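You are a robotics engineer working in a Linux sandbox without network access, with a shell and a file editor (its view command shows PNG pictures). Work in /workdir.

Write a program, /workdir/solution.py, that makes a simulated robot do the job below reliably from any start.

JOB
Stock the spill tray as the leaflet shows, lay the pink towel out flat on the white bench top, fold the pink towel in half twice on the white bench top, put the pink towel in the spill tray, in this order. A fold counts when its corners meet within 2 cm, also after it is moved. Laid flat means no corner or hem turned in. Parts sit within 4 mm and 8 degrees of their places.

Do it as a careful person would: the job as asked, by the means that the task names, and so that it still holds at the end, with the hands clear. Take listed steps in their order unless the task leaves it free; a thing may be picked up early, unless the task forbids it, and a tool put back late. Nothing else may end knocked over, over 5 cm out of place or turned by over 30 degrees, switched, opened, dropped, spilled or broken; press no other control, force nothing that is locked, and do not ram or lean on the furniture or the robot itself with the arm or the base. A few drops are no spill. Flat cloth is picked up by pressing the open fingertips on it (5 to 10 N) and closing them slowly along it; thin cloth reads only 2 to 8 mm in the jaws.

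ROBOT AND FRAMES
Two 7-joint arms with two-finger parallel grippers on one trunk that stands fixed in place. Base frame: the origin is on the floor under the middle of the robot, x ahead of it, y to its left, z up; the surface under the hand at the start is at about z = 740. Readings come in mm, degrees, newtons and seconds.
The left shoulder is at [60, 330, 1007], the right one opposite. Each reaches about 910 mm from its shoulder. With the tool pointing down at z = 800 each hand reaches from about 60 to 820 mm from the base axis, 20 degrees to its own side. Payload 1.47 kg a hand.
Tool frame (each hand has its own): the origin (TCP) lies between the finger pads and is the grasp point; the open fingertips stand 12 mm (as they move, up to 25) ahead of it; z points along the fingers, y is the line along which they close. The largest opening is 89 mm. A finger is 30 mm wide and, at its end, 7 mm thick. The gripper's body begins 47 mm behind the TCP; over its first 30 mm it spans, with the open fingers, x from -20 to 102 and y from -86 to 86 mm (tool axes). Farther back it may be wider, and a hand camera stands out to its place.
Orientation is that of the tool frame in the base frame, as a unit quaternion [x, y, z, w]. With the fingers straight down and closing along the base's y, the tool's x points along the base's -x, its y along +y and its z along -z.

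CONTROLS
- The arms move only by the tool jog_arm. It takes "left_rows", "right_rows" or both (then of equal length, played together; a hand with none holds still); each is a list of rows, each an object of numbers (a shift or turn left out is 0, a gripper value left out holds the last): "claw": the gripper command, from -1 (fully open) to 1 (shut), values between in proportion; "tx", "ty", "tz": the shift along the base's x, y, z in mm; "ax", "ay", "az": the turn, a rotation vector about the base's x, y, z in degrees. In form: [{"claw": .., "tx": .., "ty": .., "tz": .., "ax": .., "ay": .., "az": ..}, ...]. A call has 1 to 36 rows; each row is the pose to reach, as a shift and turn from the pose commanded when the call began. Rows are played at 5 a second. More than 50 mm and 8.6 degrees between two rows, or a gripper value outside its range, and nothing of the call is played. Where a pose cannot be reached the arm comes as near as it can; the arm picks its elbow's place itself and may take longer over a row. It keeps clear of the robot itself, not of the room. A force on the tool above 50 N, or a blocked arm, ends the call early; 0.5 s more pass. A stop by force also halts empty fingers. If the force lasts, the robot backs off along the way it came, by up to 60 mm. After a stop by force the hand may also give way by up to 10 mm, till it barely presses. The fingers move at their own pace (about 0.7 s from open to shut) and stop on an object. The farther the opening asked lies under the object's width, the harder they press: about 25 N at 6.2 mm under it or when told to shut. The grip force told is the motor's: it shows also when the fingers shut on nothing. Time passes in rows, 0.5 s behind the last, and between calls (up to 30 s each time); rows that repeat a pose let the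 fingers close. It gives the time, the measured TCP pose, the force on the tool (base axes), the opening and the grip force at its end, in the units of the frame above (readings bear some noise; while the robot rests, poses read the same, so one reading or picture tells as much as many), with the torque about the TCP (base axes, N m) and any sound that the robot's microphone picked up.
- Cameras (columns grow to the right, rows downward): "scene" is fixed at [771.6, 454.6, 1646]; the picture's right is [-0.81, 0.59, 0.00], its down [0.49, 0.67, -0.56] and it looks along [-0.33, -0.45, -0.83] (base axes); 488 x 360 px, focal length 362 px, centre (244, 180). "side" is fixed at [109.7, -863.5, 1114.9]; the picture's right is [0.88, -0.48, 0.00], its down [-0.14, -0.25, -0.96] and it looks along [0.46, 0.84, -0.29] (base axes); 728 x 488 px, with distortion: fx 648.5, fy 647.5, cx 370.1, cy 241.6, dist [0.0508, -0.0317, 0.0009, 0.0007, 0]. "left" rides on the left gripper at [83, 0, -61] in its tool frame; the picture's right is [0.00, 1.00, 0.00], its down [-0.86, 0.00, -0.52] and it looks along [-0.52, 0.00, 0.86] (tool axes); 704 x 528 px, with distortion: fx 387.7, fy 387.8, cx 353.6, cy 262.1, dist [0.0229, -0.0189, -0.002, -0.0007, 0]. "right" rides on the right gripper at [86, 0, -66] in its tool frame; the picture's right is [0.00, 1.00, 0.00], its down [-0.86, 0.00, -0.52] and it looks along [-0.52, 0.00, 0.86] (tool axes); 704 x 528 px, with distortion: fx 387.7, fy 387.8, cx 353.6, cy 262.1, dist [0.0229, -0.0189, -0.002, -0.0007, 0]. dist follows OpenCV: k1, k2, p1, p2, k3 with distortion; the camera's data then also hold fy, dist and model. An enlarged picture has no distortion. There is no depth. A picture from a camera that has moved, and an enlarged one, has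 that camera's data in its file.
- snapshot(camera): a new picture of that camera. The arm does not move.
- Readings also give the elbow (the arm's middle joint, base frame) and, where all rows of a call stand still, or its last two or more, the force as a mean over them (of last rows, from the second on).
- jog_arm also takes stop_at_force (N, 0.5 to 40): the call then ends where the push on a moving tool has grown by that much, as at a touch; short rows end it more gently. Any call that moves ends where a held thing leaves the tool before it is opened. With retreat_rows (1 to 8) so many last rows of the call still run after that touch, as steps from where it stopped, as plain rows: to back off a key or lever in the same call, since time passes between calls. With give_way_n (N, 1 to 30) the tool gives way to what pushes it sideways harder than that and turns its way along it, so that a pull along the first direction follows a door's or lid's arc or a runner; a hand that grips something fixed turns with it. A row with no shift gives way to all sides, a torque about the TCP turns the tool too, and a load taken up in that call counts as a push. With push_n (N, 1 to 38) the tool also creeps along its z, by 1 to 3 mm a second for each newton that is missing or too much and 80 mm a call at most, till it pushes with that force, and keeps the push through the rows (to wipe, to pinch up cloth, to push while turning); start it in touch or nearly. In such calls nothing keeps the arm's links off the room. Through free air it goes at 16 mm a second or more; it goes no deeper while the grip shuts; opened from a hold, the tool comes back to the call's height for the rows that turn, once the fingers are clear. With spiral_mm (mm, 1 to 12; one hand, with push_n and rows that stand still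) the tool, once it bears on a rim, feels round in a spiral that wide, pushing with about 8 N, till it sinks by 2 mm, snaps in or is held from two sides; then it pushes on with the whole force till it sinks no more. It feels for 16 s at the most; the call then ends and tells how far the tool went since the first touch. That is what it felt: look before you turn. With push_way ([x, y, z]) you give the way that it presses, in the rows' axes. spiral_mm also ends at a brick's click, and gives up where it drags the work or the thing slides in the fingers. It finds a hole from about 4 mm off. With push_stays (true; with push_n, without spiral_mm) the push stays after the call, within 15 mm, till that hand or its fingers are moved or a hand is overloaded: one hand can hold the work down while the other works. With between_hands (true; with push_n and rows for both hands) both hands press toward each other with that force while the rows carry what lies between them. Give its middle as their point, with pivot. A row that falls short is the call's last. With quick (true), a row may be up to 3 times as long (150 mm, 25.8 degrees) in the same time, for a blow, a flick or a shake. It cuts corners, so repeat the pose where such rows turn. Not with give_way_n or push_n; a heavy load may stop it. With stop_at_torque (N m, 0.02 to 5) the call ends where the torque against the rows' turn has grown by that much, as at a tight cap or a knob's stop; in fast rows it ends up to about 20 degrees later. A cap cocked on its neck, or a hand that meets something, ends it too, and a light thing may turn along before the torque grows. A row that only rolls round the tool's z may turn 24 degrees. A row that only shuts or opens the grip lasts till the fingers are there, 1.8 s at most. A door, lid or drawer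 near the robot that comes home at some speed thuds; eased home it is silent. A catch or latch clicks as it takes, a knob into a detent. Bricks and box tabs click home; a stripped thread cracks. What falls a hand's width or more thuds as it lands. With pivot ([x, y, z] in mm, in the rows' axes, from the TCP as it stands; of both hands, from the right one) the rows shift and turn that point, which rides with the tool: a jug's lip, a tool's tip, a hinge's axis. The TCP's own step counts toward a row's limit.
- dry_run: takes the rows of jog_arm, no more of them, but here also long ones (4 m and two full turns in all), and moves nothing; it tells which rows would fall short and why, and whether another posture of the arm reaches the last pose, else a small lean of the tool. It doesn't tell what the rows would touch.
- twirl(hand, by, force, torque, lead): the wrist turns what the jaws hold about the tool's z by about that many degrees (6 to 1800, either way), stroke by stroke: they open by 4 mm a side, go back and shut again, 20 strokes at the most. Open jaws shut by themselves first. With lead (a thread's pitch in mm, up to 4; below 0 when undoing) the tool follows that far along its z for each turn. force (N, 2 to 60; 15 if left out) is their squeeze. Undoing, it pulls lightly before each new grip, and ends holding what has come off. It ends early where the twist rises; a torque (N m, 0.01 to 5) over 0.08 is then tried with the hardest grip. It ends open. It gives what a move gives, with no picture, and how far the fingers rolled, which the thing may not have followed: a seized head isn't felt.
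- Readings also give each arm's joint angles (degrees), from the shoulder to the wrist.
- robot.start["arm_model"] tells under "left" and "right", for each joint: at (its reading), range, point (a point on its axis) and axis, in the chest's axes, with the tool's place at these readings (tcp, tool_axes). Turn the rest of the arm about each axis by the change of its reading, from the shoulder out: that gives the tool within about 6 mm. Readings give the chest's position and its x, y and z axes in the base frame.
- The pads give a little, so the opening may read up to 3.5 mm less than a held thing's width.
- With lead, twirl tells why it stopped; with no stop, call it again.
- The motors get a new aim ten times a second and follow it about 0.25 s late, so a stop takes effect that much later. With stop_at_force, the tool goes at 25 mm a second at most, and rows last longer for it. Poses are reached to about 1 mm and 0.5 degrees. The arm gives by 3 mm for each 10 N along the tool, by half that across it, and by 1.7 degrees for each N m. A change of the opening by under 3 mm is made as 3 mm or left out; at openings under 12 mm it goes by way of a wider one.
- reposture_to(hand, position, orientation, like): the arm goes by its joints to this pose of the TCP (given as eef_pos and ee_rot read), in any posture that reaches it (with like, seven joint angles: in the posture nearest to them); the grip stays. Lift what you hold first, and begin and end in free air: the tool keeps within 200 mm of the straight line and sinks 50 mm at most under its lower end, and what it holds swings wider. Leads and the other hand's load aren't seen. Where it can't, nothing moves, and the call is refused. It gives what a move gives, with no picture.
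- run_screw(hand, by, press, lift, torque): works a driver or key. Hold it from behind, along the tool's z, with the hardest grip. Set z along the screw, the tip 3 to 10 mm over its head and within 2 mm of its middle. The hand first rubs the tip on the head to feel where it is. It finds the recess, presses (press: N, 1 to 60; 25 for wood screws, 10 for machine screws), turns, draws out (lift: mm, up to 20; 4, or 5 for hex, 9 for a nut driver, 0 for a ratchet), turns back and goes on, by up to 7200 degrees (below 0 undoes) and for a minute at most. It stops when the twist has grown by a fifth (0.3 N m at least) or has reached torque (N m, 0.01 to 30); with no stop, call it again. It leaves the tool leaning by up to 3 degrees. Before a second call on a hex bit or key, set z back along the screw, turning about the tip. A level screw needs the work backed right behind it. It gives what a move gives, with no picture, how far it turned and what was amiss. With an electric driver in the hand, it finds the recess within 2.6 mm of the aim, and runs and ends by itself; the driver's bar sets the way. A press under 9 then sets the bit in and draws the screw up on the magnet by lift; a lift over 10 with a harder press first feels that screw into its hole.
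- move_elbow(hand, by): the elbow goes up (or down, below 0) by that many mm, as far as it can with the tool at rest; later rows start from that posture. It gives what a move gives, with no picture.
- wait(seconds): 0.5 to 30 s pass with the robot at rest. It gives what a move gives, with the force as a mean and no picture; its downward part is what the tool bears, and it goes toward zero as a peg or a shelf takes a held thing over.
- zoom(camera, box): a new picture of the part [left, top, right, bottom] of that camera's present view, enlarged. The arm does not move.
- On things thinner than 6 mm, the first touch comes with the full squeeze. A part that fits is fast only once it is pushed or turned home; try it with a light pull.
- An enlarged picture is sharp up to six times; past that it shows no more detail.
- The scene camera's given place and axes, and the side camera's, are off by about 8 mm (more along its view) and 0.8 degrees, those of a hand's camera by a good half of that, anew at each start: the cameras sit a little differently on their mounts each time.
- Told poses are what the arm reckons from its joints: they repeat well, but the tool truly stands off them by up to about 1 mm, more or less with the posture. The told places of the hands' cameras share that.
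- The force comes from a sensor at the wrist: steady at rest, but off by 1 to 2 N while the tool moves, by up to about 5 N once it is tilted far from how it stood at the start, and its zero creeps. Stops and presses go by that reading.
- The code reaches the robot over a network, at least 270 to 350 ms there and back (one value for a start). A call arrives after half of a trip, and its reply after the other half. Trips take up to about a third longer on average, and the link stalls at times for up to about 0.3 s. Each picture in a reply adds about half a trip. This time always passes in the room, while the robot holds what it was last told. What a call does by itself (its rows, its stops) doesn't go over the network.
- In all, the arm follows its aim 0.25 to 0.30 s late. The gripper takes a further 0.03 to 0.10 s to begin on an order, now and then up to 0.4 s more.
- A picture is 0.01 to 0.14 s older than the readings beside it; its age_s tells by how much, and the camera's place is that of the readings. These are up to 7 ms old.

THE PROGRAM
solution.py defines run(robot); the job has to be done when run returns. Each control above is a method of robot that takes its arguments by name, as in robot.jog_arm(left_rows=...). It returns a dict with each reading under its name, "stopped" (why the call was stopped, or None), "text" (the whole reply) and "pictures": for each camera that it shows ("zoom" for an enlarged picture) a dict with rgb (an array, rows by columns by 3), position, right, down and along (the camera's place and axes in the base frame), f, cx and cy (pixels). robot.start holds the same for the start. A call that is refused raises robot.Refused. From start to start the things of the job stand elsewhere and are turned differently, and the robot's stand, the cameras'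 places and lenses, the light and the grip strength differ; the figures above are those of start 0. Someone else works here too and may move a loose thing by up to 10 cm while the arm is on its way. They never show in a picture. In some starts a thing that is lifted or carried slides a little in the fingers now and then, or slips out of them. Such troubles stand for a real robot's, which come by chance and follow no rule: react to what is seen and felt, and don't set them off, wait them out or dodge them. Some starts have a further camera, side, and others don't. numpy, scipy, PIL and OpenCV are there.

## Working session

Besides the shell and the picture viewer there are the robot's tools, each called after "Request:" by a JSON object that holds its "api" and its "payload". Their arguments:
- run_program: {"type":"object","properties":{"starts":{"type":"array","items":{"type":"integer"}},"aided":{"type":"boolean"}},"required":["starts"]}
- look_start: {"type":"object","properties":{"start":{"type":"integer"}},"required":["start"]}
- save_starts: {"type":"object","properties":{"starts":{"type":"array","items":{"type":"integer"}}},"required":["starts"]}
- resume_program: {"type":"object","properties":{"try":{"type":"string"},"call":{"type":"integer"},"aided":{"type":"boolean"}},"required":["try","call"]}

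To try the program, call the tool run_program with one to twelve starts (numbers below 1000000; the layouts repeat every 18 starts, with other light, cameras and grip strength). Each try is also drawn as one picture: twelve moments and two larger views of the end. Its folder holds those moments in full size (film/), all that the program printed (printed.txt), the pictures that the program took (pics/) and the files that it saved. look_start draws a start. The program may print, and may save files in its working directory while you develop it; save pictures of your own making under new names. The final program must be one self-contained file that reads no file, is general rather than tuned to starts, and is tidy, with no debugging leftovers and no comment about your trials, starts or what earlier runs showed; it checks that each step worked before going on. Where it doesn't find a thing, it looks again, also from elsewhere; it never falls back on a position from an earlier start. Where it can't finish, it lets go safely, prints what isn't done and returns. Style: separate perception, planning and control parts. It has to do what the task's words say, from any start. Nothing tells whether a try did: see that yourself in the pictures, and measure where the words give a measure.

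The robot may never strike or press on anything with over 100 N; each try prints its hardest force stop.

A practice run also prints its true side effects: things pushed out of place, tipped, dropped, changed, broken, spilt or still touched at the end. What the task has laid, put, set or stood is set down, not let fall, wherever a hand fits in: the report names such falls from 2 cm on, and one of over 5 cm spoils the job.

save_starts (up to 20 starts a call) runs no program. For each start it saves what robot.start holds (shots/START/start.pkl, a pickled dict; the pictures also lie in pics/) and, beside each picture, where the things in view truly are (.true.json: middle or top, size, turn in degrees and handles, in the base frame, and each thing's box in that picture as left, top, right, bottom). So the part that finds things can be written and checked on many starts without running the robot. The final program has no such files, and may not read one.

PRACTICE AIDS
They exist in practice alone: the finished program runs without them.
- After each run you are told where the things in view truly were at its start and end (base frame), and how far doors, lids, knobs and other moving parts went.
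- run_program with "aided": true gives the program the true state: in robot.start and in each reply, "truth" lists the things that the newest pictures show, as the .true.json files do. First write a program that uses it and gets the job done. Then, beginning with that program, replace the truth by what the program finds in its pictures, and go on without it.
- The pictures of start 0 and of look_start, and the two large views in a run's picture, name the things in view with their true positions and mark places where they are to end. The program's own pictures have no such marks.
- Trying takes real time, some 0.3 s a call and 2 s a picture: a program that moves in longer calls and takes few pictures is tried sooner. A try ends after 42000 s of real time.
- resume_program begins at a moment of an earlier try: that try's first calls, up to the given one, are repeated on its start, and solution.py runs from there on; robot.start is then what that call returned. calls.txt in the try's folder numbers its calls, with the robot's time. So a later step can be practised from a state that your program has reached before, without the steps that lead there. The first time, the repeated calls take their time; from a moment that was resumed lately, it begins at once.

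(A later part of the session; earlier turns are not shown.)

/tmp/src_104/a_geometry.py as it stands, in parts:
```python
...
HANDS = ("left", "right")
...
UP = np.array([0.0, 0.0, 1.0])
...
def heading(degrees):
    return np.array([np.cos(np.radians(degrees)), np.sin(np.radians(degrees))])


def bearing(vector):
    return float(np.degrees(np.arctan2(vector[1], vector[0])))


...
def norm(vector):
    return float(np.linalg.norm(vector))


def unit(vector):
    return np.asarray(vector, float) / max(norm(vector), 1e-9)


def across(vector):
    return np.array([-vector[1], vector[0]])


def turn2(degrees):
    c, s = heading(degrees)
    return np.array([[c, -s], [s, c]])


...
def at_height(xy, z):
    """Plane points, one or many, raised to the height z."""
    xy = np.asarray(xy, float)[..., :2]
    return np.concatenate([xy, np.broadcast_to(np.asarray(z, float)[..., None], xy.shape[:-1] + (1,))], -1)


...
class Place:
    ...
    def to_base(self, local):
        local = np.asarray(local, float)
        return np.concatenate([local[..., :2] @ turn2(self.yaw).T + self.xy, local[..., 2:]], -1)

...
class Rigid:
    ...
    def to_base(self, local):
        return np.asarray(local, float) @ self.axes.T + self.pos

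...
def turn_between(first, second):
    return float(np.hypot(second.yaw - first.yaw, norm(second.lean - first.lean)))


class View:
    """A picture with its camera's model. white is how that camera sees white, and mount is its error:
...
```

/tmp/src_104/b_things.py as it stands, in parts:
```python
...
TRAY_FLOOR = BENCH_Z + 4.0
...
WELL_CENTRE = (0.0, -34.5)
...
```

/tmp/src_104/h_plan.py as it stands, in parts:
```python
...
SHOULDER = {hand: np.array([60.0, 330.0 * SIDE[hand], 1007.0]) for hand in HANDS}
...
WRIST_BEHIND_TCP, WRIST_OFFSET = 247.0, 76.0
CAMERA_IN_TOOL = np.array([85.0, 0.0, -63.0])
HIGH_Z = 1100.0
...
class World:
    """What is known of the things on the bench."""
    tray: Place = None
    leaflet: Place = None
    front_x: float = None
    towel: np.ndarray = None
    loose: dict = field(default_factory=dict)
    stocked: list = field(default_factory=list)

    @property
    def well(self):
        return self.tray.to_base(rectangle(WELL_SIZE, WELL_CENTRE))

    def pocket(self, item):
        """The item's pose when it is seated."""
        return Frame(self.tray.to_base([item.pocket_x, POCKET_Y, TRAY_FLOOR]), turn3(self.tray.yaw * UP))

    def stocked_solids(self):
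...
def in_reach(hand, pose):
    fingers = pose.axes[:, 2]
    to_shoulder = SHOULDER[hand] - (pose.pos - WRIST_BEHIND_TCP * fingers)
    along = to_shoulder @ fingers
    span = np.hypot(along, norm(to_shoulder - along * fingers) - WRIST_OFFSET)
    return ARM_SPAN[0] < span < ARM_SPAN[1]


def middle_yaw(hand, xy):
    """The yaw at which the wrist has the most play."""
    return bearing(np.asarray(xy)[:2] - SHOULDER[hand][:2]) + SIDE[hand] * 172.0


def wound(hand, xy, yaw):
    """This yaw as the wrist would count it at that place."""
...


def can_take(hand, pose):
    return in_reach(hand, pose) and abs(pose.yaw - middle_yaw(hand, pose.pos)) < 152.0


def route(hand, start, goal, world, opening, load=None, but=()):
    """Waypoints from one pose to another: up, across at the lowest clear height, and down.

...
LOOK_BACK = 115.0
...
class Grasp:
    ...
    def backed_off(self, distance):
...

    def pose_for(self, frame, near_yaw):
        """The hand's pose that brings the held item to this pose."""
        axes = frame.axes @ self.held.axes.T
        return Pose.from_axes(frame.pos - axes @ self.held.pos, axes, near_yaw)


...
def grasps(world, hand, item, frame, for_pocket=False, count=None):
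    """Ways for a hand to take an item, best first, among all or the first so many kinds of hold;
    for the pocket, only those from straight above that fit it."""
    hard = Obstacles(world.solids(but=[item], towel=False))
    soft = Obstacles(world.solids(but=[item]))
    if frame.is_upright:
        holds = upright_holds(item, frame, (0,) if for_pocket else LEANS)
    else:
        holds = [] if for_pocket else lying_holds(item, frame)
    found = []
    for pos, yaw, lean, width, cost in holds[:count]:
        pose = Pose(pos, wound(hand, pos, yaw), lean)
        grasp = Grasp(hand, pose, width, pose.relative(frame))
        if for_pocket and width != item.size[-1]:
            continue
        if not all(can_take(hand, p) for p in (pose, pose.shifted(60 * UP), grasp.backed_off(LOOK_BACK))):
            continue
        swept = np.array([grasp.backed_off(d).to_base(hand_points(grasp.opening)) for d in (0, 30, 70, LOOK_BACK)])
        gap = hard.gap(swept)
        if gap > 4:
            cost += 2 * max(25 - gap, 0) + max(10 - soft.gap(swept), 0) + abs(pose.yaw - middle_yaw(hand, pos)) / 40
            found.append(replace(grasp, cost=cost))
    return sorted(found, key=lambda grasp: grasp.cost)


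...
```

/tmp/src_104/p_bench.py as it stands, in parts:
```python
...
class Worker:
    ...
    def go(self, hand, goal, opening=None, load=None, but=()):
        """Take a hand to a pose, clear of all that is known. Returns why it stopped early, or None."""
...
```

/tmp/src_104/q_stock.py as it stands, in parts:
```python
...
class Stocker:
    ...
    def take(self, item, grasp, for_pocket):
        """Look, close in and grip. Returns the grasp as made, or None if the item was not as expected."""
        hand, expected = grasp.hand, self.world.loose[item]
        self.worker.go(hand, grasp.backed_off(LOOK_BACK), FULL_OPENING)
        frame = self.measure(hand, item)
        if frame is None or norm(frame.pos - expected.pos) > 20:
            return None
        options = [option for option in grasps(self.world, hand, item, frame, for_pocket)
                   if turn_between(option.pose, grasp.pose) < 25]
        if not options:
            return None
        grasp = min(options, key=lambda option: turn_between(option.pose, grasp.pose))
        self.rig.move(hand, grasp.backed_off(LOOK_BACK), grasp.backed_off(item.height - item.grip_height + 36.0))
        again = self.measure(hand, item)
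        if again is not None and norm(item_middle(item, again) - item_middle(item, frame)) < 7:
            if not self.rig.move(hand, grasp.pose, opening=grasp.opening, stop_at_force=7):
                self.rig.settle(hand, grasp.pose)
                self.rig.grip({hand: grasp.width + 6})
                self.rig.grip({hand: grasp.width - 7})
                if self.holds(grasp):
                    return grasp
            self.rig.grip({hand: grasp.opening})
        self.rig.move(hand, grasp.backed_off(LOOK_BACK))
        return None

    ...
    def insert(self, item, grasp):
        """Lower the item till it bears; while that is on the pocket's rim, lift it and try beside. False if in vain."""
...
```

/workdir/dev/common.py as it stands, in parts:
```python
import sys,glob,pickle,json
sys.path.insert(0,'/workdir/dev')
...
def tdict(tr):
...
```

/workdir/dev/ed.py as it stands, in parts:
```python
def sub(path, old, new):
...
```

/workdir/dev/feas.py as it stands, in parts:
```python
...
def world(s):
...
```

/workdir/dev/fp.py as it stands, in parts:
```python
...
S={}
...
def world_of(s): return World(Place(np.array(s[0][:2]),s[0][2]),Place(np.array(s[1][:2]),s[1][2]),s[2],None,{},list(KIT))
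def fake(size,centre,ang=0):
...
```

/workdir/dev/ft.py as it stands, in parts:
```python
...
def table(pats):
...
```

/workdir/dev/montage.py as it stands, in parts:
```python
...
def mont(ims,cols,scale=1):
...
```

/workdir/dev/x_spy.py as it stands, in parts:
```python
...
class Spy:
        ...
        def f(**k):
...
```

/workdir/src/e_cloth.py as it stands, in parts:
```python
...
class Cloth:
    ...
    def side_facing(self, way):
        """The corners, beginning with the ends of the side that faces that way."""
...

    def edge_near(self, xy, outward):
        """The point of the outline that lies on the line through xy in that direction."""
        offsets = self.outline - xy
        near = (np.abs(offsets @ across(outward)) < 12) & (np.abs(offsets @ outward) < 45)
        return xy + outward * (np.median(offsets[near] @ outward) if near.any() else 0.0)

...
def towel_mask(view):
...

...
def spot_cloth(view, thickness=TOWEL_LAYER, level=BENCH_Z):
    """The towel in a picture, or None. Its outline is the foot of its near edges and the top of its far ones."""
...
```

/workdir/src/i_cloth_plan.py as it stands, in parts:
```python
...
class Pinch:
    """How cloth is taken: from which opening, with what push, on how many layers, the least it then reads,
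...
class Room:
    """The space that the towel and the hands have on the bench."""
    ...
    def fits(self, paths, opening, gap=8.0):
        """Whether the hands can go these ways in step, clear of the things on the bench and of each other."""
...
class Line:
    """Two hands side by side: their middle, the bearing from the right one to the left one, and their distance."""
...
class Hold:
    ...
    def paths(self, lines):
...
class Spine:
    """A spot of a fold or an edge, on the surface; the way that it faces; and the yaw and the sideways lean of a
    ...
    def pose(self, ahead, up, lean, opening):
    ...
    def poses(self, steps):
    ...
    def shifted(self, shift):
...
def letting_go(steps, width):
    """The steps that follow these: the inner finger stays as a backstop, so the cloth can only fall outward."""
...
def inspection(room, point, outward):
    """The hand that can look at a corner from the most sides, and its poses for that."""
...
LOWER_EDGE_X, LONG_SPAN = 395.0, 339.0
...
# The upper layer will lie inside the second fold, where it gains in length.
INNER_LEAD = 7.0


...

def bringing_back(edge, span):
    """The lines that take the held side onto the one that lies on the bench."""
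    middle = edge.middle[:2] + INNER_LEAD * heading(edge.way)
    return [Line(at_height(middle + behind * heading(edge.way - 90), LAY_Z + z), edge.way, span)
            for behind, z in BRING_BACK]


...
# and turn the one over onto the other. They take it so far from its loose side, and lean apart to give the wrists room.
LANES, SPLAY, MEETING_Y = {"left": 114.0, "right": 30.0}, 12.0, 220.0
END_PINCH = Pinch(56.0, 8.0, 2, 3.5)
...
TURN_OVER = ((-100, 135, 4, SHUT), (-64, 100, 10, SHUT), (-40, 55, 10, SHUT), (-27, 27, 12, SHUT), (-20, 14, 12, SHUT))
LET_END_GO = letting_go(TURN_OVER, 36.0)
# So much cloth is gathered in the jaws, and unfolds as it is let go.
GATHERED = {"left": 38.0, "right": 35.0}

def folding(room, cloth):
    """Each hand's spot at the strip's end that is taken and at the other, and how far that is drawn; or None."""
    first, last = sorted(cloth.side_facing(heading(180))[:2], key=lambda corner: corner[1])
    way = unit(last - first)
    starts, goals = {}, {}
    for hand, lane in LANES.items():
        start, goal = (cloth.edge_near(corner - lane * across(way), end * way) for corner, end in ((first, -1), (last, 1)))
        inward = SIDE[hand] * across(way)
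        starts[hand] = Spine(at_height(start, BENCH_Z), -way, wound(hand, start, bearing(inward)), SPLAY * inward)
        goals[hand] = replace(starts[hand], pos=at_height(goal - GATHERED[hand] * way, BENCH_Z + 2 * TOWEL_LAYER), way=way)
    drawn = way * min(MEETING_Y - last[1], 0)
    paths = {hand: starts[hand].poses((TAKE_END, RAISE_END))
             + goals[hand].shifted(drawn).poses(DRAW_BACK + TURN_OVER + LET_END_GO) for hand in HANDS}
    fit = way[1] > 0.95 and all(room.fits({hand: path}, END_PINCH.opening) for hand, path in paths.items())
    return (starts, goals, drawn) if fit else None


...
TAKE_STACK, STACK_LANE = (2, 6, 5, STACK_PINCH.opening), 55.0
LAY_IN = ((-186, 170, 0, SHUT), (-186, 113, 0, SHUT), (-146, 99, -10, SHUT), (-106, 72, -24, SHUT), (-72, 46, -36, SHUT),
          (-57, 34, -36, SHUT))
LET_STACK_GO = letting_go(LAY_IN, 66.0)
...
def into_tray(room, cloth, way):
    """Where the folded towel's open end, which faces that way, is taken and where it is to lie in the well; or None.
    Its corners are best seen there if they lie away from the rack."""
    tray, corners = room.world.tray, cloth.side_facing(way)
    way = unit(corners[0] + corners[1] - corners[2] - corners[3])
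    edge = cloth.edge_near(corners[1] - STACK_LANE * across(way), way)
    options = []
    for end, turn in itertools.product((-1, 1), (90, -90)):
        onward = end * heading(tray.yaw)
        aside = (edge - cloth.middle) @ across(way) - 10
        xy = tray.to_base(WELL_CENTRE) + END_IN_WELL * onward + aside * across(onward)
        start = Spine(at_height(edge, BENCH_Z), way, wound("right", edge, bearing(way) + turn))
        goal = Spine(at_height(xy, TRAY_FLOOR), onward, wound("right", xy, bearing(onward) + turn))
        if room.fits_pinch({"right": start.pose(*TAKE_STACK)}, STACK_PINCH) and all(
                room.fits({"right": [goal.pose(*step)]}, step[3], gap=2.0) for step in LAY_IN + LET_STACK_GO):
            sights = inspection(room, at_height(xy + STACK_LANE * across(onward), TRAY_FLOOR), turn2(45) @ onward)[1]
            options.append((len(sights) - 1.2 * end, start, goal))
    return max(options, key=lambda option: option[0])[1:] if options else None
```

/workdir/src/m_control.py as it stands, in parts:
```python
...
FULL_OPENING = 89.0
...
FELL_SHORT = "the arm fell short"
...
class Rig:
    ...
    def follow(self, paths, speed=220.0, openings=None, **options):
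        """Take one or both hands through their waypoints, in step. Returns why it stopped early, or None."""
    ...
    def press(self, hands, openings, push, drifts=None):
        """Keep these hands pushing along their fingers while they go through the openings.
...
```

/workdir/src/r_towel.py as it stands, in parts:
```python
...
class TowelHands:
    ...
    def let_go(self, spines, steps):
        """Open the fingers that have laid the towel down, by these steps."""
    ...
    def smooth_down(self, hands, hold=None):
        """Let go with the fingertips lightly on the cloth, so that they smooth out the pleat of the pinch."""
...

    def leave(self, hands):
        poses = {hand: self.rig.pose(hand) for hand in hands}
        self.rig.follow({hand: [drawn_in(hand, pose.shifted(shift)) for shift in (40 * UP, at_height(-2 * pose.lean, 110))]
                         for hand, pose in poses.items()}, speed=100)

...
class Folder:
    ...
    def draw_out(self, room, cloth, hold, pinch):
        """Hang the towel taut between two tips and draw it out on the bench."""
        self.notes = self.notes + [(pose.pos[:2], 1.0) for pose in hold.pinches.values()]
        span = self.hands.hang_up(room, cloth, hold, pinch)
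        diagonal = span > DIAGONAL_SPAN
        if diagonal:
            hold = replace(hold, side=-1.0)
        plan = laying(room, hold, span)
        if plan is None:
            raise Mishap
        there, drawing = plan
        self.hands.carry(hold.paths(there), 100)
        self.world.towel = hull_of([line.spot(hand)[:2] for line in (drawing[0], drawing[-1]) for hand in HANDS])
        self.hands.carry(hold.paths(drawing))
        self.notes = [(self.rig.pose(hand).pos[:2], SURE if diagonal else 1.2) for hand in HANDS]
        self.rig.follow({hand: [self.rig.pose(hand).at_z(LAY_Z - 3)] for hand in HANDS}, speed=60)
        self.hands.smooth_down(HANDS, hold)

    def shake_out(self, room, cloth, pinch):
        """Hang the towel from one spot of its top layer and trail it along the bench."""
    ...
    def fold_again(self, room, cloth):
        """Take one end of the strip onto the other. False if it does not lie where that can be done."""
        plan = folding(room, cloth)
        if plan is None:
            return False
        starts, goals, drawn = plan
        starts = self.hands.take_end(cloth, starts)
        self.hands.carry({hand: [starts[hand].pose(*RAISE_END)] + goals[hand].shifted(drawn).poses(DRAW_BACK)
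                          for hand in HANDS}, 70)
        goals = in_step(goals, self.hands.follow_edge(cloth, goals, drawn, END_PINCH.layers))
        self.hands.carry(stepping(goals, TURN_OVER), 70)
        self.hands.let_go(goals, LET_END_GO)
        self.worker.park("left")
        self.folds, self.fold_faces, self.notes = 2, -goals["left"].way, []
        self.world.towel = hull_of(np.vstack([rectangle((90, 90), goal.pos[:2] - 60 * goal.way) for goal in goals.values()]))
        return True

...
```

```bash
cd /workdir; cut -c1-300 runs/129_start74/log.txt | sed -n 33,42p; cat src/p_bench.py; grep -h "FELL SHORT" runs/1[0-2]*/log.txt runs/0[4-9]*/log.txt 2>/dev/null| grep body | sed 's/.*FELL SHORT//; s/array//g; s/\. */ /g; s/row [0-9]* (row [0-9]*: the arm would//' | cut -c1-170 | sort | awk 'NR%3==1' | head -12; cat dev/fp3.py
```

```text
  [87] stopped: stopped in row 8 (right hand): the held thing left the tool; the commanded pose is now the
  [92 t186] measure ('right', 'absorben', '[ 0.4 -0.   0.3] 0.0 LYING 0 | z735 tilt90')
  [94 t191] measure ('right', 'absorben', '[-0.9  0.3  0.3] 0.0 LYING 0 | z735 tilt90')
  [96 t193] measure ('right', 'absorben', '[-0.2  0.2  0.3] 0.0 LYING 0 | z735 tilt90')
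  [101 t204] take ('right', True, 'lean', 30, False)
  [104] stopped: stopped in row 13 (right hand): the force on the tool changed by as much as was asked; the
  [106 t217] relay [ 0.3 -0.3  0.4] 0.0 LYING 159 | z735 tilt90
  [108] FELL SHORT {'right': (array([253., 284., 858.]), array([206., 302., 853.]), -201, [67.4, 44.9, 18.5, 72.7, -35.2, 72.3, 60.3])} ['row 1 (row 1: the arm would meet the other arm; short by 7.0 mm and 8.0 degrees)']
  [110] FELL SHORT {'right': (array([ 241.,  246., 1099.]), array([ 193.,  249., 1100.]), -201, [71.8, 34.6, 18.6, 50.1, -31.6, 102.1, 48.7])} ['row 1 (row 1: the arm would meet the other arm; short by 5.0 mm and 7.0 degrees)']
  [111] FELL SHORT {'right': (array([ 241.,  246., 1098.]), array([206., 302., 853.]), -201, [71.9, 34.7, 18.5, 50.0, -31.5, 102.2, 49.2])} ['row 2 (row 2: the arm would meet the other arm; short by 31.0 mm and 7.0 degrees)']

# ======================================================================================
# The job: getting about and looking round
# ======================================================================================

def parking(hand):
    return Pose(np.array([340.0, 480.0 * SIDE[hand], HIGH_Z]), 200.0 * SIDE[hand])


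class Worker:
    """Joins the rig and what is known of the bench."""

    def __init__(self, robot):
        self.rig = Rig(robot)
        self.world = World()

    def go(self, hand, goal, opening=None, load=None, but=()):
        """Take a hand to a pose, clear of all that is known. Returns why it stopped early, or None."""
        self.park(OTHER[hand])
        if load is None and self.rig.pose(hand).pos[2] > HIGH_Z - 10:
            self.swing_over(hand, goal)
        for last_try in (False, True):
            waypoints = route(hand, self.rig.pose(hand), goal, self.world, max(opening or 0.0, self.rig.opening(hand)),
                              load, but)
            stopped = self.rig.move(hand, *waypoints, opening=opening, speed=220.0 if load is None else 110.0)
            if stopped != FELL_SHORT or last_try:
                return stopped
            self.swing_over(hand, goal)

    def swing_over(self, hand, goal, elbow_out=False):
        """Come to high above a pose, in the arm's easiest posture."""
        self.rise(hand)
        self.rig.reposture(hand, drawn_in(hand, goal.at_z(max(HIGH_Z, goal.pos[2]))), elbow_out)

    def rise(self, hand):
        pose = self.rig.pose(hand)
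        if pose.pos[2] < HIGH_Z - 10:
            self.rig.move(hand, drawn_in(hand, pose.at_z(min(pose.pos[2] + 100, HIGH_Z))),
                          drawn_in(hand, pose.at_z(HIGH_Z)))

    def park(self, hand):
        if not self.rig.is_at(hand, parking(hand)):
            self.rise(hand)
            self.rig.reposture(hand, parking(hand))

    def look_from_above(self, hand, pose):
        self.park(OTHER[hand])
        self.rise(hand)
        if self.rig.is_at(hand, parking(hand)) or self.rig.move(hand, pose, opening=FULL_OPENING):
            self.rig.reposture(hand, pose)
        if self.rig.opening(hand) < FULL_OPENING - 5:
            self.rig.grip({hand: FULL_OPENING})
        return self.rig.look(hand)

    def find_tray(self):
        """The tray's rough place, seen from above; the scene camera tells where to look first."""
        hint = self.world.tray or spot_tray(self.rig.look("scene"))
        spots = ([hint.xy] if hint else []) + [np.array([480.0, y]) for y in (-300.0, -30.0, -560.0)]
        for _ in range(7):
            xy = spots.pop(0) if spots else np.array([480.0, -300.0])
            middle = at_height(xy, TRAY_TOP)
            view = self.look_from_above("right", viewing("right", middle, 430, middle_yaw("right", middle), slant=25))
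            tray = spot_tray(view)
            if tray is not None and norm(tray.xy - xy) < 50:
                return fit_tray([view], tray, hiding=replace(self.world, tray=tray).stocked_solids())[0]
            if tray is not None:
                spots.insert(0, tray.xy)
        raise Trouble("the tray was not found")

    def calibrate_right(self):
        """See the tray from all round with the right hand, which gives its place and the camera's mount."""
        for _ in range(3):
            tray = self.find_tray()
            middle = at_height(tray.xy, TRAY_TOP)
            views = [self.look_from_above("right", viewing("right", middle, height,
                                                           middle_yaw("right", middle) + turn, aside, slant))
                     for turn, height, aside, slant in ((-125, 420, 110, 20), (-45, 350, -90, 18),
                                                        (45, 430, -120, 24), (125, 350, 90, 18))]
            places = [place for place in (spot_tray(view, tray) for view in views) if place is not None]
            if len(places) < 3:
                continue
            rough = Place(np.median([p.xy for p in places], 0),
                          tray.yaw + np.median([wrap(p.yaw - tray.yaw) for p in places]))
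            tray, mount, share = fit_tray(views, rough, free_mount=True)
            if share > 0.5:
                self.world.tray, self.rig.mounts["right"] = tray, mount
                return views
        raise Trouble("the tray could not be measured")

    def calibrate_left(self):
        """The left camera's mount, from the tray's known place."""
        middle = at_height(self.world.tray.xy, TRAY_TOP)
        views = [self.look_from_above("left", aiming("left", middle + shift, middle, twist, slant))
                 for shift, twist, slant in (([-30, 260, 330], 22, 20), ([-90, 170, 290], -22, 20))]
        rough = spot_tray(views[-1], self.world.tray)
        if rough is not None and norm(rough.xy - self.world.tray.xy) < 22:
            _, mount, share = fit_tray(views, self.world.tray, place_doubt=0.0, free_mount=True)
            if share > 0.45:
                self.rig.mounts["left"] = mount
                return views
        return None

    def survey(self):
        """Calibrate the hand cameras and find everything on the bench."""
        for hand in HANDS:
            self.park(hand)
        for _ in range(3):
            views = self.calibrate_right()
            more = self.calibrate_left()
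            if more:
                break
        else:
            raise Trouble("the left camera could not be calibrated")
        views += more + self.sweep("left") + [self.rig.look("scene")]
        self.world.leaflet = spot_leaflet(views, self.world.tray)
        self.world.front_x = spot_front_edge(views[:-1], self.world.tray)
        if self.world.leaflet is None or self.world.front_x is None:
            raise Trouble("the leaflet or the bench's edge was not found")
        self.note_things(views)

    def sweep(self, hand):
        """Pictures of a hand's half of the bench."""
        views = []
        for y in (170.0, 460.0):
            pos = np.array([540.0, SIDE[hand] * y, 1130.0])
            views.append(self.look_from_above(hand, drawn_in(hand, Pose(pos, SIDE[hand] * 270.0))))
        return views

    def note_things(self, views, items=KIT, fallen=False):
        """Take the towel and these items to be where most of the pictures agree that they are."""
        world = self.world
        cloths = [cloth for cloth in map(spot_cloth, views) if cloth is not None and cloth.is_whole]
        if cloths:
            world.towel = hull_of(cloths[0].outline)
        for item in items:
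            votes = [(score ** 3 * (1.0 if view.hand_pose else 0.5), index, frame) for index, view in enumerate(views)
                     for score, frame in spot_item(view, item, world.levels_at, fallen)[:3] if score > 0.55]
            support = [weight + sum({i: w for w, i, f in reversed(votes) if norm(f.pos - frame.pos) < 40}.values())
                       for weight, _, frame in votes]
            if votes:
                world.loose[item] = votes[int(np.argmax(support))][2]
 {'left': (([ 178 ,  375 , 1008 ]), ([178 , 375 , 973 ]), 225, [-155 9, 84 4, 162 3, 156 5, -18 5, 106 9, 61 9]), 'right': (([178 ,  55 , 991 ]), ([178 ,  55 , 973 ]), -4
 {'right': (([ 371 , -165 ,  817 ]), ([ 396 , -165 ,  795 ]), -269, [-33 1, -25 7, 61 2, 169 7, -49 1, -9 0, 170 9])} [" meet the robot's body; short by 7 0 mm and 2 0 de
src=open('/workdir/dev/fp.py').read(); exec(src[:src.index("if __name__")])
for k in sorted(S):
    room=Room(world_of(S[k])); out=[]
    for ang in (-10,-5,0,5,10):
        cl=fake((137,376),(455-ang*.7,215-ang*2),ang); res=''
        for st,go,dr in filter(None,[folding(room,cl)]):
            way=go['left'].way; end=np.array([455-ang*.7,215-ang*2])+188*way+dr
            pk=fake((137,183),end-91*way,ang); p=into_tray(room,pk,way)
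            res+='-' if p is None else 'WR'[int(p[1].way@heading(room.world.tray.yaw)>0)]
            if p: res+='@%d'%end[1]; break
        out.append(res or 'none')
    print('%2d'%k,*out,round(room.world.tray.yaw),round(tray_solid(room.world.tray)[:,1].max()))
```

```bash
cd /workdir; for f in v1.sh t2.sh t3.sh res.sh lasts.sh zs.py; do echo "== $f"; cat dev/$f; done
python3 - <<'E'
import sys; sys.path.insert(0,'dev')
from ed import *
sub('src/h_plan.py','''def can_take(hand, pose):
    return in_reach(hand, pose) and abs(pose.yaw - middle_yaw(hand, pose.pos)) < 152.0
''','''def can_take(hand, pose):
    """Whether the pose is in reach, with the wrist neither wound to its stop nor against the trunk."""
    wrist = pose.to_base([0, 0, -WRIST_BEHIND_TCP])
    return (in_reach(hand, pose) and abs(pose.yaw - middle_yaw(hand, pose.pos)) < 152.0
            and (wrist[0] > TRUNK_FRONT or wrist[2] > TRUNK_TOP))
''')
sub('src/h_plan.py','''CAMERA_IN_TOOL = np''','''TRUNK_FRONT, TRUNK_TOP = 205.0, 1150.0
CAMERA_IN_TOOL = np''')
sub('src/h_plan.py','''    stocked: list = field(default_factory=list)
''','''    stocked: list = field(default_factory=list)
    unreached: list = field(default_factory=list)
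''')
sub('src/h_plan.py','''    def pose_for(self, frame, near_yaw):''','''    def is_like(self, other):
        return (self.hand == other.hand and norm(self.pose.pos - other.pose.pos) < 30
                and turn_between(self.pose, other.pose) < 20)

    def pose_for(self, frame, near_yaw):''')
sub('src/h_plan.py','''        if for_pocket and width != item.size[-1]:
''','''        if for_pocket and width != item.size[-1] or any(map(grasp.is_like, world.unreached)):
''')
sub('src/q_stock.py','''        self.worker.go(hand, grasp.backed_off(LOOK_BACK), FULL_OPENING)
''','''        if self.worker.go(hand, grasp.backed_off(LOOK_BACK), FULL_OPENING) == FELL_SHORT:
            self.world.unreached.append(grasp)
            return None
''')
E
cat > dev/fp7.py <<'E'
src=open('/workdir/dev/fp.py').read(); exec(src[:src.index("if __name__")])
for k in sorted(S):
    room=Room(world_of(S[k])); out=[]; tray=room.world.tray
    pk=fake((137,183),(425,125),0); p=into_tray(room,pk,heading(90))
    for end in(-1,1):
        on=end*heading(tray.yaw); xy=tray.to_base(WELL_CENTRE)+85*on+3*across(on)
        for turn in(90,-90):
            g=Spine(at_height(xy,TRAY_FLOOR),on,wound('right',xy,bearing(on)+turn))
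            ok=all(room.fits({"right":[g.pose(*s)]},s[3],gap=2.0) for s in LAY_IN+LET_STACK_GO)
            d=min(norm(g.pose(*s).to_base([0,0,-247])-SHOULDER['right']) for s in LAY_IN)
            out.append('%s%d%s'%('+' if ok else '-',d,'*' if p and p[1].way@on>0 and abs(p[1].yaw-g.yaw)<1 else ' '))
        out.append('v%d |'%len(inspection(room, at_height(xy + STACK_LANE * across(on), TRAY_FLOOR), turn2(45) @ on)[1]))
    print('%2d'%k,*out,tray.xy.round(),round(tray.yaw))
E
python3 dev/fp7.py
```

```text
== v1.sh
#!/bin/bash
cd /workdir; dev/res.sh 048_start10 "f.folds=0; G=f.finish.__func__.__globals__; H=f.hands
$1
f.fold_once(Room(w.world),H.observe(0)); c=H.observe(1)
$2" >/dev/null
== t2.sh
#!/bin/bash
cd /workdir; dev/res.sh 048_start10 "f.folds=1; f.fold_faces=heading(0.); G=f.finish.__func__.__globals__; H=f.hands; w.world.towel=rectangle((140,370),(450,215))
$1
c=H.observe(1); f.fold_again(Room(w.world),c); c=H.observe(2)
$2" >/dev/null
== t3.sh
#!/bin/bash
cd /workdir; dev/res.sh ${2:-048_start10} "f.folds=2; f.fold_faces=heading(-90.); G=f.finish.__func__.__globals__; H=f.hands; w.world.towel=rectangle((140,190),(440,190))
$1" >/dev/null
== res.sh
#!/bin/bash
# res.sh run "python lines to run with spy,w,rig,f"  -> builds a program that resumes with that run's known state
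cd /workdir
{ echo "STATE=$(grep -h '^STATE' runs/$1/log.txt | head -1 | cut -c7-)"
cat <<'PY'
def run(robot):
    import sys; sys.stdout=open('log.txt','w',buffering=1)
    spy=Spy(robot); w=Worker(spy); spy.rig=rig=w.rig; print('STATE',STATE)
    w.world=World(Place(np.array(STATE[0][:2]),STATE[0][2]),Place(np.array(STATE[1][:2]),STATE[1][2]),STATE[2],None,{},list(KIT))
    rig.mounts.update({'left':np.array(STATE[3][0]),'right':np.array(STATE[3][1])})
    rig.whites.update({h:np.float32(x) for h,x in zip(HANDS,STATE[4])} if len(STATE)>4 else {})
    w.world.towel=rectangle((200,300),(STATE[2]+200,100))
    f=Folder(w); trace_towel(spy,w,f)
    try:
PY
echo "${2:-f.finish()}" | sed 's/^/        /'
cat <<'PY'
        print('DONE',spy.n,tinfo(spy))
    except Exception: traceback.print_exc(file=sys.stdout)
    spy.dump()
PY
} > dev/x_res.py
dev/build.sh dev/x_spy.py dev/x_towel.py dev/x_carry.py dev/x_res.py
== lasts.sh
#!/bin/bash
cd /workdir; for r in $(ls runs | tail -$1); do echo $r; grep -v '^  File\|^    [a-z]\|^Traceb\|^STATE\|\^\^\|~~\|^REAL\|^DONE\|observe f0' runs/$r/log.txt | sed 's/cover.*sides//; s/dbt.*top/top/; s/np.float64//g' | cut -c1-200; done
== zs.py
"""zs.py cols scale runs: the zoom pictures"""
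import sys,glob;sys.path.insert(0,'/workdir/dev')
from montage import *
ims=[]
for run in sorted(r for p in sys.argv[3:] for r in glob.glob('/workdir/runs/'+p)):
    for e in pickle.load(open(run+'/data.pkl','rb')):
        if e['pic']['f']>700:
            im=e['pic']['rgb'][...,::-1].copy(); cv2.putText(im,f"{run[-7:]} {e['tag']} {e['cam']}",(5,25),0,0.8,(0,0,255),2); ims.append(im)
cv2.imwrite('/workdir/view/a.png',mont(ims,int(sys.argv[1]),float(sys.argv[2])))
 0 +428* -428  v8 | -407  -407  v6 | [ 489. -302.] -81
 1 +551* +551  v8 | +287  -287  v8 | [ 483. -272.] 16
 2 +493* +493  v9 | +315  -315  v9 | [ 429. -271.] 54
 3 +408* -408  v9 | -401  -401  v6 | [ 475. -354.] -91
 4 +241* +241  v9 | +479  -479  v6 | [ 388. -199.] -179
 5 +603* +603  v9 | +428  -428  v9 | [ 543. -404.] 38
 6 -440  +440  v3 | +483* -483  v8 | [ 460. -250.] 113
 7 -453  +453* v6 | +577  -577  v6 | [ 535. -372.] 117
 8 +638* +638  v7 | +370  -370  v6 | [ 554. -505.] -27
 9 +636* +636  v8 | +367  -367  v7 | [ 577. -311.] 1
10 +617* +617  v9 | +403  -403  v9 | [ 551. -401.] 26
11 +257* +257  v7 | +516  -516  v9 | [ 464. -402.] -169
12 +540* +540  v9 | +281  -281  v5 | [ 457. -450.] -4
13 +286* +286  v9 | +452  -452  v9 | [ 446. -359.] -130
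14 +309* +309  v9 | +542  -542  v9 | [ 506. -258.] -137
15 +364* +364  v9 | +545  -545  v9 | [ 538. -332.] -130
16 +245* +245  v9 | +516  -516  v8 | [ 453. -266.] -165
17 +361* -361  v9 | -389  -389  v6 | [ 438. -263.] -85
```

```bash
cd /workdir; cat > dev/lf.py <<'E'
"""loose side estimate vs truth"""
exec(open('/workdir/dev/common.py').read())
from ft import table
np.set_printoptions(precision=1,suppress=True,linewidth=160)
D={}; out=[]
for R in table(sys.argv[1:]):
    if len(R['at'])<=1 or not glob.glob(R['run']+'/data.pkl'): continue
    if R['run'] not in D: D={R['run']:{e['tag']:e for e in pickle.load(open(R['run']+'/data.pkl','rb'))}}
    e=D[R['run']].get(str(R['at'][1]))
    v=View(e['pic'],e['white'],e['mount']); t=tdict(e['truth'])['pink towel']; c=np.array(t['own_corners']); cloth=spot_cloth(v,12)
    order=[x for x in D[R['run']].values() if 'order' in x and int(x['tag'])<R['at'][1]][-1]['order']; c=c[order]
    first,last=sorted(cloth.side_facing(heading(180))[:2],key=lambda p:p[1]); way=unit(last-first); n=across(way)
    o=(cloth.outline-first)@np.array([way,n]).T; L=norm(last-first); row=[-(c[3,:2]-first)@n,-(c[0,:2]-last)@n]
    for m in(45,70):
        k=(o[:,0]>m)&(o[:,0]<L-m)&(o[:,1]>-40); p=np.polyfit(*o[k].T,1); row+=[p[1]-(c[3,:2]-first)@n,np.polyval(p,L)-(c[0,:2]-last)@n]
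    a=int([x for x in R['ev'] if x[0]=='a'][-1].split()[0][1:]); out.append([a]+row+[c[2,2]-743,c[1,2]-743])
out=np.array(out); out=out[np.argsort(out[:,0])]
for k in(out[:,0]<=0,out[:,0]>0): print(out[k].mean(0),out[k].std(0))
print(out)
E
python3 dev/lf.py '129_*'
```

```text
[-4.2  4.9  8.8  4.1  1.7  3.9  2.3  6.5 21.4] [2.9 6.7 4.9 2.2 1.6 2.2 1.7 2.6 4.6]
[ 4.9 13.6  4.1  3.7  2.9  3.7  3.3 22.6 10.9] [2.1 5.6 3.2 1.7 0.9 1.8 0.9 5.8 2. ]
[[-10.   -1.2   7.9   2.2   2.5   2.6   2.7   7.   21. ]
 [-10.   -0.1   5.2   1.8  -0.5   2.2  -0.6   7.   24. ]
 [ -7.   10.6   8.1   8.1   0.2   7.    1.4   2.   22. ]
 [ -7.   14.1   9.2   5.    1.8   3.5   2.9   5.   22. ]
 [ -7.    7.8  11.9   0.6   0.7   0.6   1.    9.   23. ]
 [ -6.    6.3  11.7   4.4   3.5   4.9   3.6   6.   26. ]
 [ -6.   -3.    1.9   1.9   0.2   2.1   0.5   9.   22. ]
 [ -5.   -3.9   4.8   0.9  -0.8   1.3  -0.6   7.   24. ]
 [ -4.   -1.6   3.4   1.8   0.    1.8   0.3   6.   24. ]
 [ -4.   -3.1  13.5   2.3   0.5   2.8   0.3   7.   22. ]
 [ -3.    8.3  16.4   5.9   4.2   6.5   4.8   4.   20. ]
 [ -3.   -1.3  18.5   5.8   4.9   6.4   5.3   9.   26. ]
 [ -3.   -1.5  16.4   5.1   2.9   5.6   3.1   9.   27. ]
 [ -3.   11.9   6.7   8.    1.7   8.5   1.9   9.   15. ]
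 [ -3.    5.9   3.1   4.4   2.3   4.8   2.6   4.   14. ]
 [ -3.   13.    3.6   6.7   3.4   5.3   4.5   4.    8. ]
 [ -1.   15.6   5.    2.7   1.3   0.6   2.9  11.   20. ]
 [  0.   11.3  15.2   5.4   1.6   3.1   3.1   3.   27. ]
 [  0.   -2.6   6.    4.8   3.9   5.4   4.3  10.   17. ]
 [  0.   11.1   8.1   4.8   0.2   2.7   1.8   3.   23. ]
 [  2.   15.7   7.2   5.1   1.1   5.4   1.5  27.   10. ]
 [  2.   -0.5   5.2   3.5   3.    3.2   4.   22.   12. ]
 [  3.   16.    9.4   4.9   3.    5.    3.5  21.   11. ]
 [  4.   10.8   2.9   3.9   3.4   4.    3.4   9.    9. ]
 [  6.   12.   -1.    0.    2.4  -0.1   3.   24.   12. ]
 [  6.   18.    2.7   5.4   4.7   5.9   5.2  27.   13. ]
 [  6.   13.7   7.2   1.5   2.8   1.5   3.   18.    7. ]
 [  7.   17.2   1.3   4.    2.9   4.    3.3  26.   14. ]
 [  8.   19.3   2.    4.5   2.6   4.7   3.   29.   10. ]]
```

```bash
cd /workdir; python3 - <<'E'
import sys; sys.path.insert(0,'dev')
from ed import *
sub('src/e_cloth.py','''    def edge_near(self, xy, outward):''','''    def straight_side(self, way, spare=45.0):
        """The ends of the side that faces that way, on the line of its middle part: raised corners seem to jut out."""
        first, last = self.side_facing(way)[:2]
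        axes, length = np.array([unit(last - first), across(unit(last - first))]), norm(last - first)
        along, inward = axes @ (self.outline - first).T
        middle = (along > spare) & (along < length - spare) & (inward < 40)
        line = np.polyfit(along[middle], inward[middle], 1)
        return [first + np.array([end, np.polyval(line, end)]) @ axes for end in (0.0, length)]

    def edge_near(self, xy, outward):''')
sub('src/i_cloth_plan.py','''    first, last = sorted(cloth.side_facing(heading(180))[:2], key=lambda corner: corner[1])
''','''    last, first = cloth.straight_side(heading(180))
''')
sub('src/i_cloth_plan.py','{"left": 114.0, "right": 30.0}','{"left": 119.0, "right": 35.0}')
sub('src/i_cloth_plan.py','{"left": 38.0, "right": 35.0}','{"left": 30.0, "right": 25.0}')
sub('src/i_cloth_plan.py','''            options.append((len(sights) - 1.2 * end, start, goal))''','''            cramped = norm(goal.pose(*LAY_IN[-1]).to_base([0, 0, -WRIST_BEHIND_TCP]) - SHOULDER["right"]) < 275
            options.append((len(sights) - 1.2 * end - 10 * cramped, start, goal))''')
sub('src/r_towel.py','''    def leave(self, hands):''','''    def flatten(self, poses, stroke):
        """Set the fingertips on either side of a ridge and draw it flat by opening them."""
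        self.rig.follow({hand: [pose.shifted(z * UP) for z in (45, 10)] for hand, pose in poses.items()},
                        speed=150, openings=dict.fromkeys(poses, stroke.opening))
        self.rig.press(poses, [stroke.opening] * 10 + list(np.linspace(stroke.opening, 86.0, 12)), stroke.push)
        self.leave(poses)

    def leave(self, hands):''')
sub('src/i_cloth_plan.py','''def bringing_back(edge, span):''','''def over_ridges(hold, edge):
    """The hands' poses on the diagonals of the corners that they have laid on this side."""
    inset = RIDGE_STROKE.inset / np.sqrt(2)
    middle = edge.middle[:2] + inset * heading(edge.way - 90) + INNER_LEAD * heading(edge.way)
    line = Line(at_height(middle, RIDGE_STROKE.z), edge.way, LONG_SPAN + 20 - 2 * inset)
    return {hand: path[0] for hand, path in hold.paths([line]).items()}


def bringing_back(edge, span):''')
sub('src/i_cloth_plan.py','''INNER_LEAD = 7.0
''','''INNER_LEAD = 8.0
RIDGE_STROKE = Pinch(40.0, 3.0, 2, 0.0, 55.0)
''')
sub('src/r_towel.py','''        self.hands.smooth_down(HANDS, hold)
        self.folds, self.fold_faces''','''        self.hands.smooth_down(HANDS, hold)
        self.hands.flatten(over_ridges(hold, edge), RIDGE_STROKE)
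        self.folds, self.fold_faces''')
E
dev/v1.sh "fl=H.flatten
def flatten(P,s):
    rig.look('left'); rig.look('right'); print('before',rel(spy,heading(180.)),corners(spy)[ORDER,2]-743); fl(P,s); rig.look('left'); rig.look('right'); print('after',corners(spy)[ORDER,2]-743)
H.flatten=flatten" "f.fold_again(Room(w.world),c); H.observe(2)"
```

```text
(no output)
```

Request:
{"api": "resume_program", "payload": {"try": "048_start10", "call": 335, "aided": true}}

```text
start 10: the program ran to its end; ended at 896 s after 56 calls; force stops 0; side effects: none; picture: runs/130_start10/film.png
truly, at the start (base frame, mm): spill tray middle [552.0, -402.0, 756.0], turned 26.0 degrees; disinfectant bottle middle [763.0, 202.0, 796.0], turned -31.0 degrees; absorbent shaker middle [660.0, 171.0, 785.0], turned 12.0 degrees; glove pack middle [433.0, 369.0, 782.0], turned -27.0 degrees; waste bag roll middle [824.0, 286.0, 787.0], turned -118.0 degrees; wipe pack middle [688.0, 39.0, 777.0], turned -21.0 degrees; pink towel middle [449.0, -66.0, 760.0], its own corners [[476.0, -41.0, 743.0], [507.0, -177.0, 743.0], [361.0, -170.0, 743.0], [433.0, -14.0, 794.0]], 32% lying open; white bench top top [678.0, -130.0, 740.0], turned -90.0 degrees; spill tray top [566.0, -433.0, 744.0], turned 26.0 degrees
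truly, at the end (base frame, mm): spill tray middle [552.0, -402.0, 756.0], turned 26.0 degrees; disinfectant bottle middle [423.0, -354.0, 800.0], turned -64.0 degrees; absorbent shaker middle [472.0, -332.0, 789.0], turned -24.0 degrees; glove pack middle [517.0, -309.0, 786.0], turned -154.0 degrees; waste bag roll middle [554.0, -291.0, 791.0], turned -152.0 degrees; wipe pack middle [596.0, -272.0, 781.0], turned -65.0 degrees; pink towel middle [446.0, 133.0, 753.0], its own corners [[373.0, 214.0, 743.0], [379.0, 210.0, 775.0], [369.0, 216.0, 754.0], [373.0, 214.0, 749.0]], 26% lying open; white bench top top [678.0, -130.0, 740.0], turned -90.0 degrees; spill tray top [566.0, -433.0, 744.0], turned 26.0 degrees
```

```bash
cd /workdir; dev/lasts.sh 1; ls runs/$(ls runs | tail -1)/pics/*.png | xargs -n1 basename | tr '\n' ' '; cat dev/montage.py
```

```text
130_start10
  [10] take {'left': '3@20', 'right': '2@18'} {'l': 4.0, 'r': 6.4}
  [13 t794] stretch ('span', 334, 'side', -1.0)
  [17 t804] lower_edge (2, [10, -9], 3, 'seen-true', [[-0, -1], [-1, -1]])
  [20 t806] lower_edge (2, [4, 0], 4, 'seen-true', [[-0, -1], [-1, -1]])
  [23] smooth [4.0, 4.8] {'l':[[-16,12,-14],[-21,14,-22]],'r':[[-12,-13,-13],[-38,-14,-14]]}
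before  REL [[9, 17], [0, 0]] [ 0. 10. 18.  0.]
after [ 0.  9. 11.  0.]
  [35 t840] observe f1  [364 137 380 137] mis [12  9  7] top 757  REL [[8, 13], [0, 0]]
  [43] take {'left': '1@119', 'right': '1@32'} {'l': 5.6, 'r': 8.0}
  [46 t867] follow_edge ({'l': [-14.0, -178.0], 'r': [-20.0, -175.0]}, '[[16,34,0],[16,33,9],[-137,7,198],[-152,1,167]]')
  [47] before release [[15,36,0],[15,35,9],[-13,30,48],[-35,25,21]] [ 3. -0.  1.]
  [49] after release [[16,36,0],[16,36,6],[18,40,11],[12,31,32]]
  [56 t895] observe f2  [178 139 179 133] mis [ 5  6 13] top 777  REL [[0, 0], [2, 4], [-4, -6]] z[0, 6, 11, 32] max 11
386_left.png 388_left.png 392_left.png 393_right.png 403_left.png 404_right.png 406_left.png 407_right.png 411_left.png 412_right.png 417_left.png 418_right.png 423_left.png 427_left.png 428_right.png 433_left.png 434_right.png 445_left.png import pickle,sys,cv2,numpy as np
def mont(ims,cols,scale=1):
    ims=[cv2.resize(i,None,fx=scale,fy=scale,interpolation=cv2.INTER_AREA) if scale!=1 else i for i in ims]
    h=max(i.shape[0] for i in ims);w=max(i.shape[1] for i in ims)
    rows=(len(ims)+cols-1)//cols
    o=np.zeros((rows*h,cols*w,3),np.uint8)
    for k,i in enumerate(ims):
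        o[k//cols*h:k//cols*h+i.shape[0],k%cols*w:k%cols*w+i.shape[1]]=i
    return o
if __name__=='__main__':
    for a in (0,9):
        ims=[]
        for s in range(a,a+9):
            st=pickle.load(open(f'shots/{s}/start.pkl','rb'))
            im=st['pictures']['scene']['rgb'][...,::-1].copy()
            cv2.putText(im,str(s),(5,25),0,0.9,(0,0,255),2)
            ims.append(im)
        cv2.imwrite(f'view/scene{a}.png',mont(ims,3))
```

```bash
cd /workdir; cat > dev/ov.py <<'E'
"""ov.py cols n : the observe pictures of the last n runs, cropped"""
exec(open('/workdir/dev/common.py').read())
import re
ims=[]
for run in sorted(glob.glob('/workdir/runs/*'))[-int(sys.argv[2]):]:
    D={e['tag']:e for e in pickle.load(open(run+'/data.pkl','rb'))}
    for n in re.findall(r'\[(\d+) t\d+\] observe f[12]',open(run+'/log.txt').read()):
        e=D[n]; x,y,w,h=cv2.boundingRect(max(cv2.findContours(towel_mask(View(e['pic'],e['white'])),0,1)[0],key=len)); im=e['pic']['rgb'][max(y-12,0):y+h+12,max(x-12,0):x+w+12,::-1]
        im=cv2.resize(im,None,fx=400/max(im.shape),fy=400/max(im.shape),interpolation=cv2.INTER_CUBIC); cv2.putText(im,run.split('/')[-1][:3]+' '+n,(3,15),0,.5,(0,0,0),1); ims.append(im)
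cv2.imwrite('/workdir/view/a.png',mont(ims,int(sys.argv[1])))
E
python3 dev/ov.py 2 1; tail -32 runs/130_start10/calls.txt | cut -c1-60 | head -8
```

```text
360 818.8 s snapshot
361 821.1 s jog_arm
362 826.6 s jog_arm
363 828.9 s jog_arm
364 829.3 s snapshot
365 829.9 s snapshot
366 832.3 s jog_arm
367 835.4 s reposture_to
```

View /workdir/view/a.png

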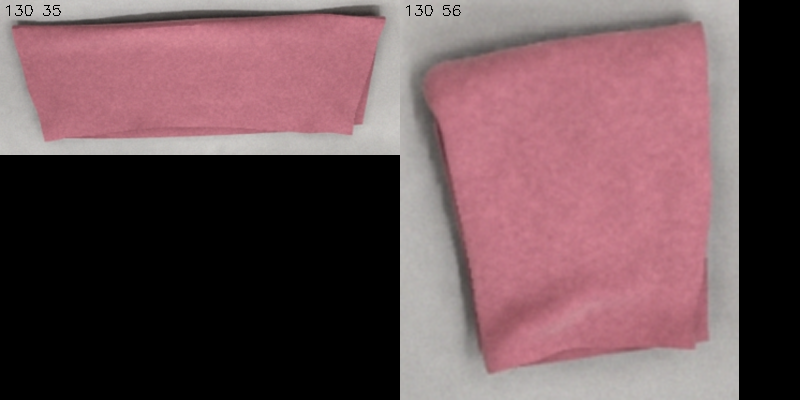

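```bash
cd /workdir; python3 - <<'E'
import sys; sys.path.insert(0,'dev')
from ed import *
sub('src/i_cloth_plan.py','''LET_END_GO = letting_go(TURN_OVER, 36.0)
''','''LET_END_GO = letting_go(TURN_OVER, 36.0)
SMOOTH_END = (0, 10, 0, RIDGE_STROKE.opening)
''')
sub('src/r_towel.py','''        self.hands.let_go(goals, LET_END_GO)
''','''        self.hands.let_go(goals, LET_END_GO)
        self.hands.flatten({hand: goal.pose(*SMOOTH_END) for hand, goal in goals.items()}, RIDGE_STROKE)
''')
E
dev/v1.sh "fl=H.flatten
def flatten(P,s):
    rig.look('right'); print('before',rel(spy,heading(90. if f.folds else 180.))); fl(P,s)
H.flatten=flatten" "f.fold_again(Room(w.world),c); c=H.observe(2); f.put_in_tray(Room(w.world),c); H.observe(2)"
```

```text
(no output)
```

Request:
{"api": "resume_program", "payload": {"try": "048_start10", "call": 335, "aided": true}}

```text
start 10: the program ran to its end; ended at 954 s after 73 calls; force stops 0; side effects: none; picture: runs/131_start10/film.png
truly, at the start (base frame, mm): spill tray middle [552.0, -402.0, 756.0], turned 26.0 degrees; disinfectant bottle middle [763.0, 202.0, 796.0], turned -31.0 degrees; absorbent shaker middle [660.0, 171.0, 785.0], turned 12.0 degrees; glove pack middle [433.0, 369.0, 782.0], turned -27.0 degrees; waste bag roll middle [824.0, 286.0, 787.0], turned -118.0 degrees; wipe pack middle [688.0, 39.0, 777.0], turned -21.0 degrees; pink towel middle [449.0, -66.0, 760.0], its own corners [[476.0, -41.0, 743.0], [507.0, -177.0, 743.0], [361.0, -170.0, 743.0], [433.0, -14.0, 794.0]], 32% lying open; white bench top top [678.0, -130.0, 740.0], turned -90.0 degrees; spill tray top [566.0, -433.0, 744.0], turned 26.0 degrees
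truly, at the end (base frame, mm): spill tray middle [552.0, -402.0, 756.0], turned 26.0 degrees; disinfectant bottle middle [423.0, -354.0, 800.0], turned -64.0 degrees; absorbent shaker middle [472.0, -332.0, 789.0], turned -24.0 degrees; glove pack middle [517.0, -309.0, 786.0], turned -154.0 degrees; waste bag roll middle [554.0, -291.0, 791.0], turned -152.0 degrees; wipe pack middle [596.0, -272.0, 781.0], turned -65.0 degrees; pink towel middle [571.0, -419.0, 757.0], its own corners [[521.0, -509.0, 747.0], [516.0, -519.0, 770.0], [512.0, -521.0, 752.0], [511.0, -509.0, 750.0]], 27% lying open; white bench top top [678.0, -130.0, 740.0], turned -90.0 degrees; spill tray top [566.0, -433.0, 744.0], turned 26.0 degrees; leaflet middle [870.0, -298.0, 873.0], turned -95.0 degrees
```

```bash
cd /workdir; dev/lasts.sh 1 | tail -14; python3 dev/ov.py 3 1
```

```text
  [23] smooth [4.0, 4.8] {'l':[[-14,12,-12],[-22,14,-21]],'r':[[-12,-14,-13],[-28,-13,-14]]}
before  REL [[10, 16], [0, 0]]
  [32 t832] observe f1  [364 138 377 135] mis [12 10 10] top 757  REL [[9, 13], [-3, 3]]
  [40] take {'left': '1@121', 'right': '1@34'} {'l': 6.8, 'r': 8.4}
  [43 t865] follow_edge ({'l': [-10.0, -177.0], 'r': [-16.0, -177.0]}, '[[15,33,0],[17,30,8],[-143,14,198],[-157,3,174]]')
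  [44] before release [[15,36,0],[17,33,8],[-14,35,50],[-37,26,31]] [4. 0. 0.]
  [46] after release [[15,36,0],[18,34,5],[20,44,8],[16,37,27]]
before  REL [[3, -2], [4, 8], [1, 1]] z[0, 5, 8, 27] max 10
  [56 t900] observe f2  [184 140 181 132] mis [6 5 7] top 775  REL [[3, -2], [4, 8], [1, 4]] z[0, 5, 8, 24] max 10
  [62] press {'r': (16.4, (775.6), (12.28))}
  [63] take {'right': '3@54'} {'r': 16.4}
  [67] before release [[-37,42,36],[-50,41,53],[-52,52,62],[-109,47,67]] [ 2.  0. -1.]
  [69] after release [[-12,50,4],[-3,46,7],[2,57,9],[-3,57,27]]
  [73 t953] observe f2  [188 138 180 130] mis [ 8 10  5] top 782  REL [[9, -4], [13, 7], [9, 7]] z[0, 3, 5, 23] max 15 well -10 [ 9. 13.]
```

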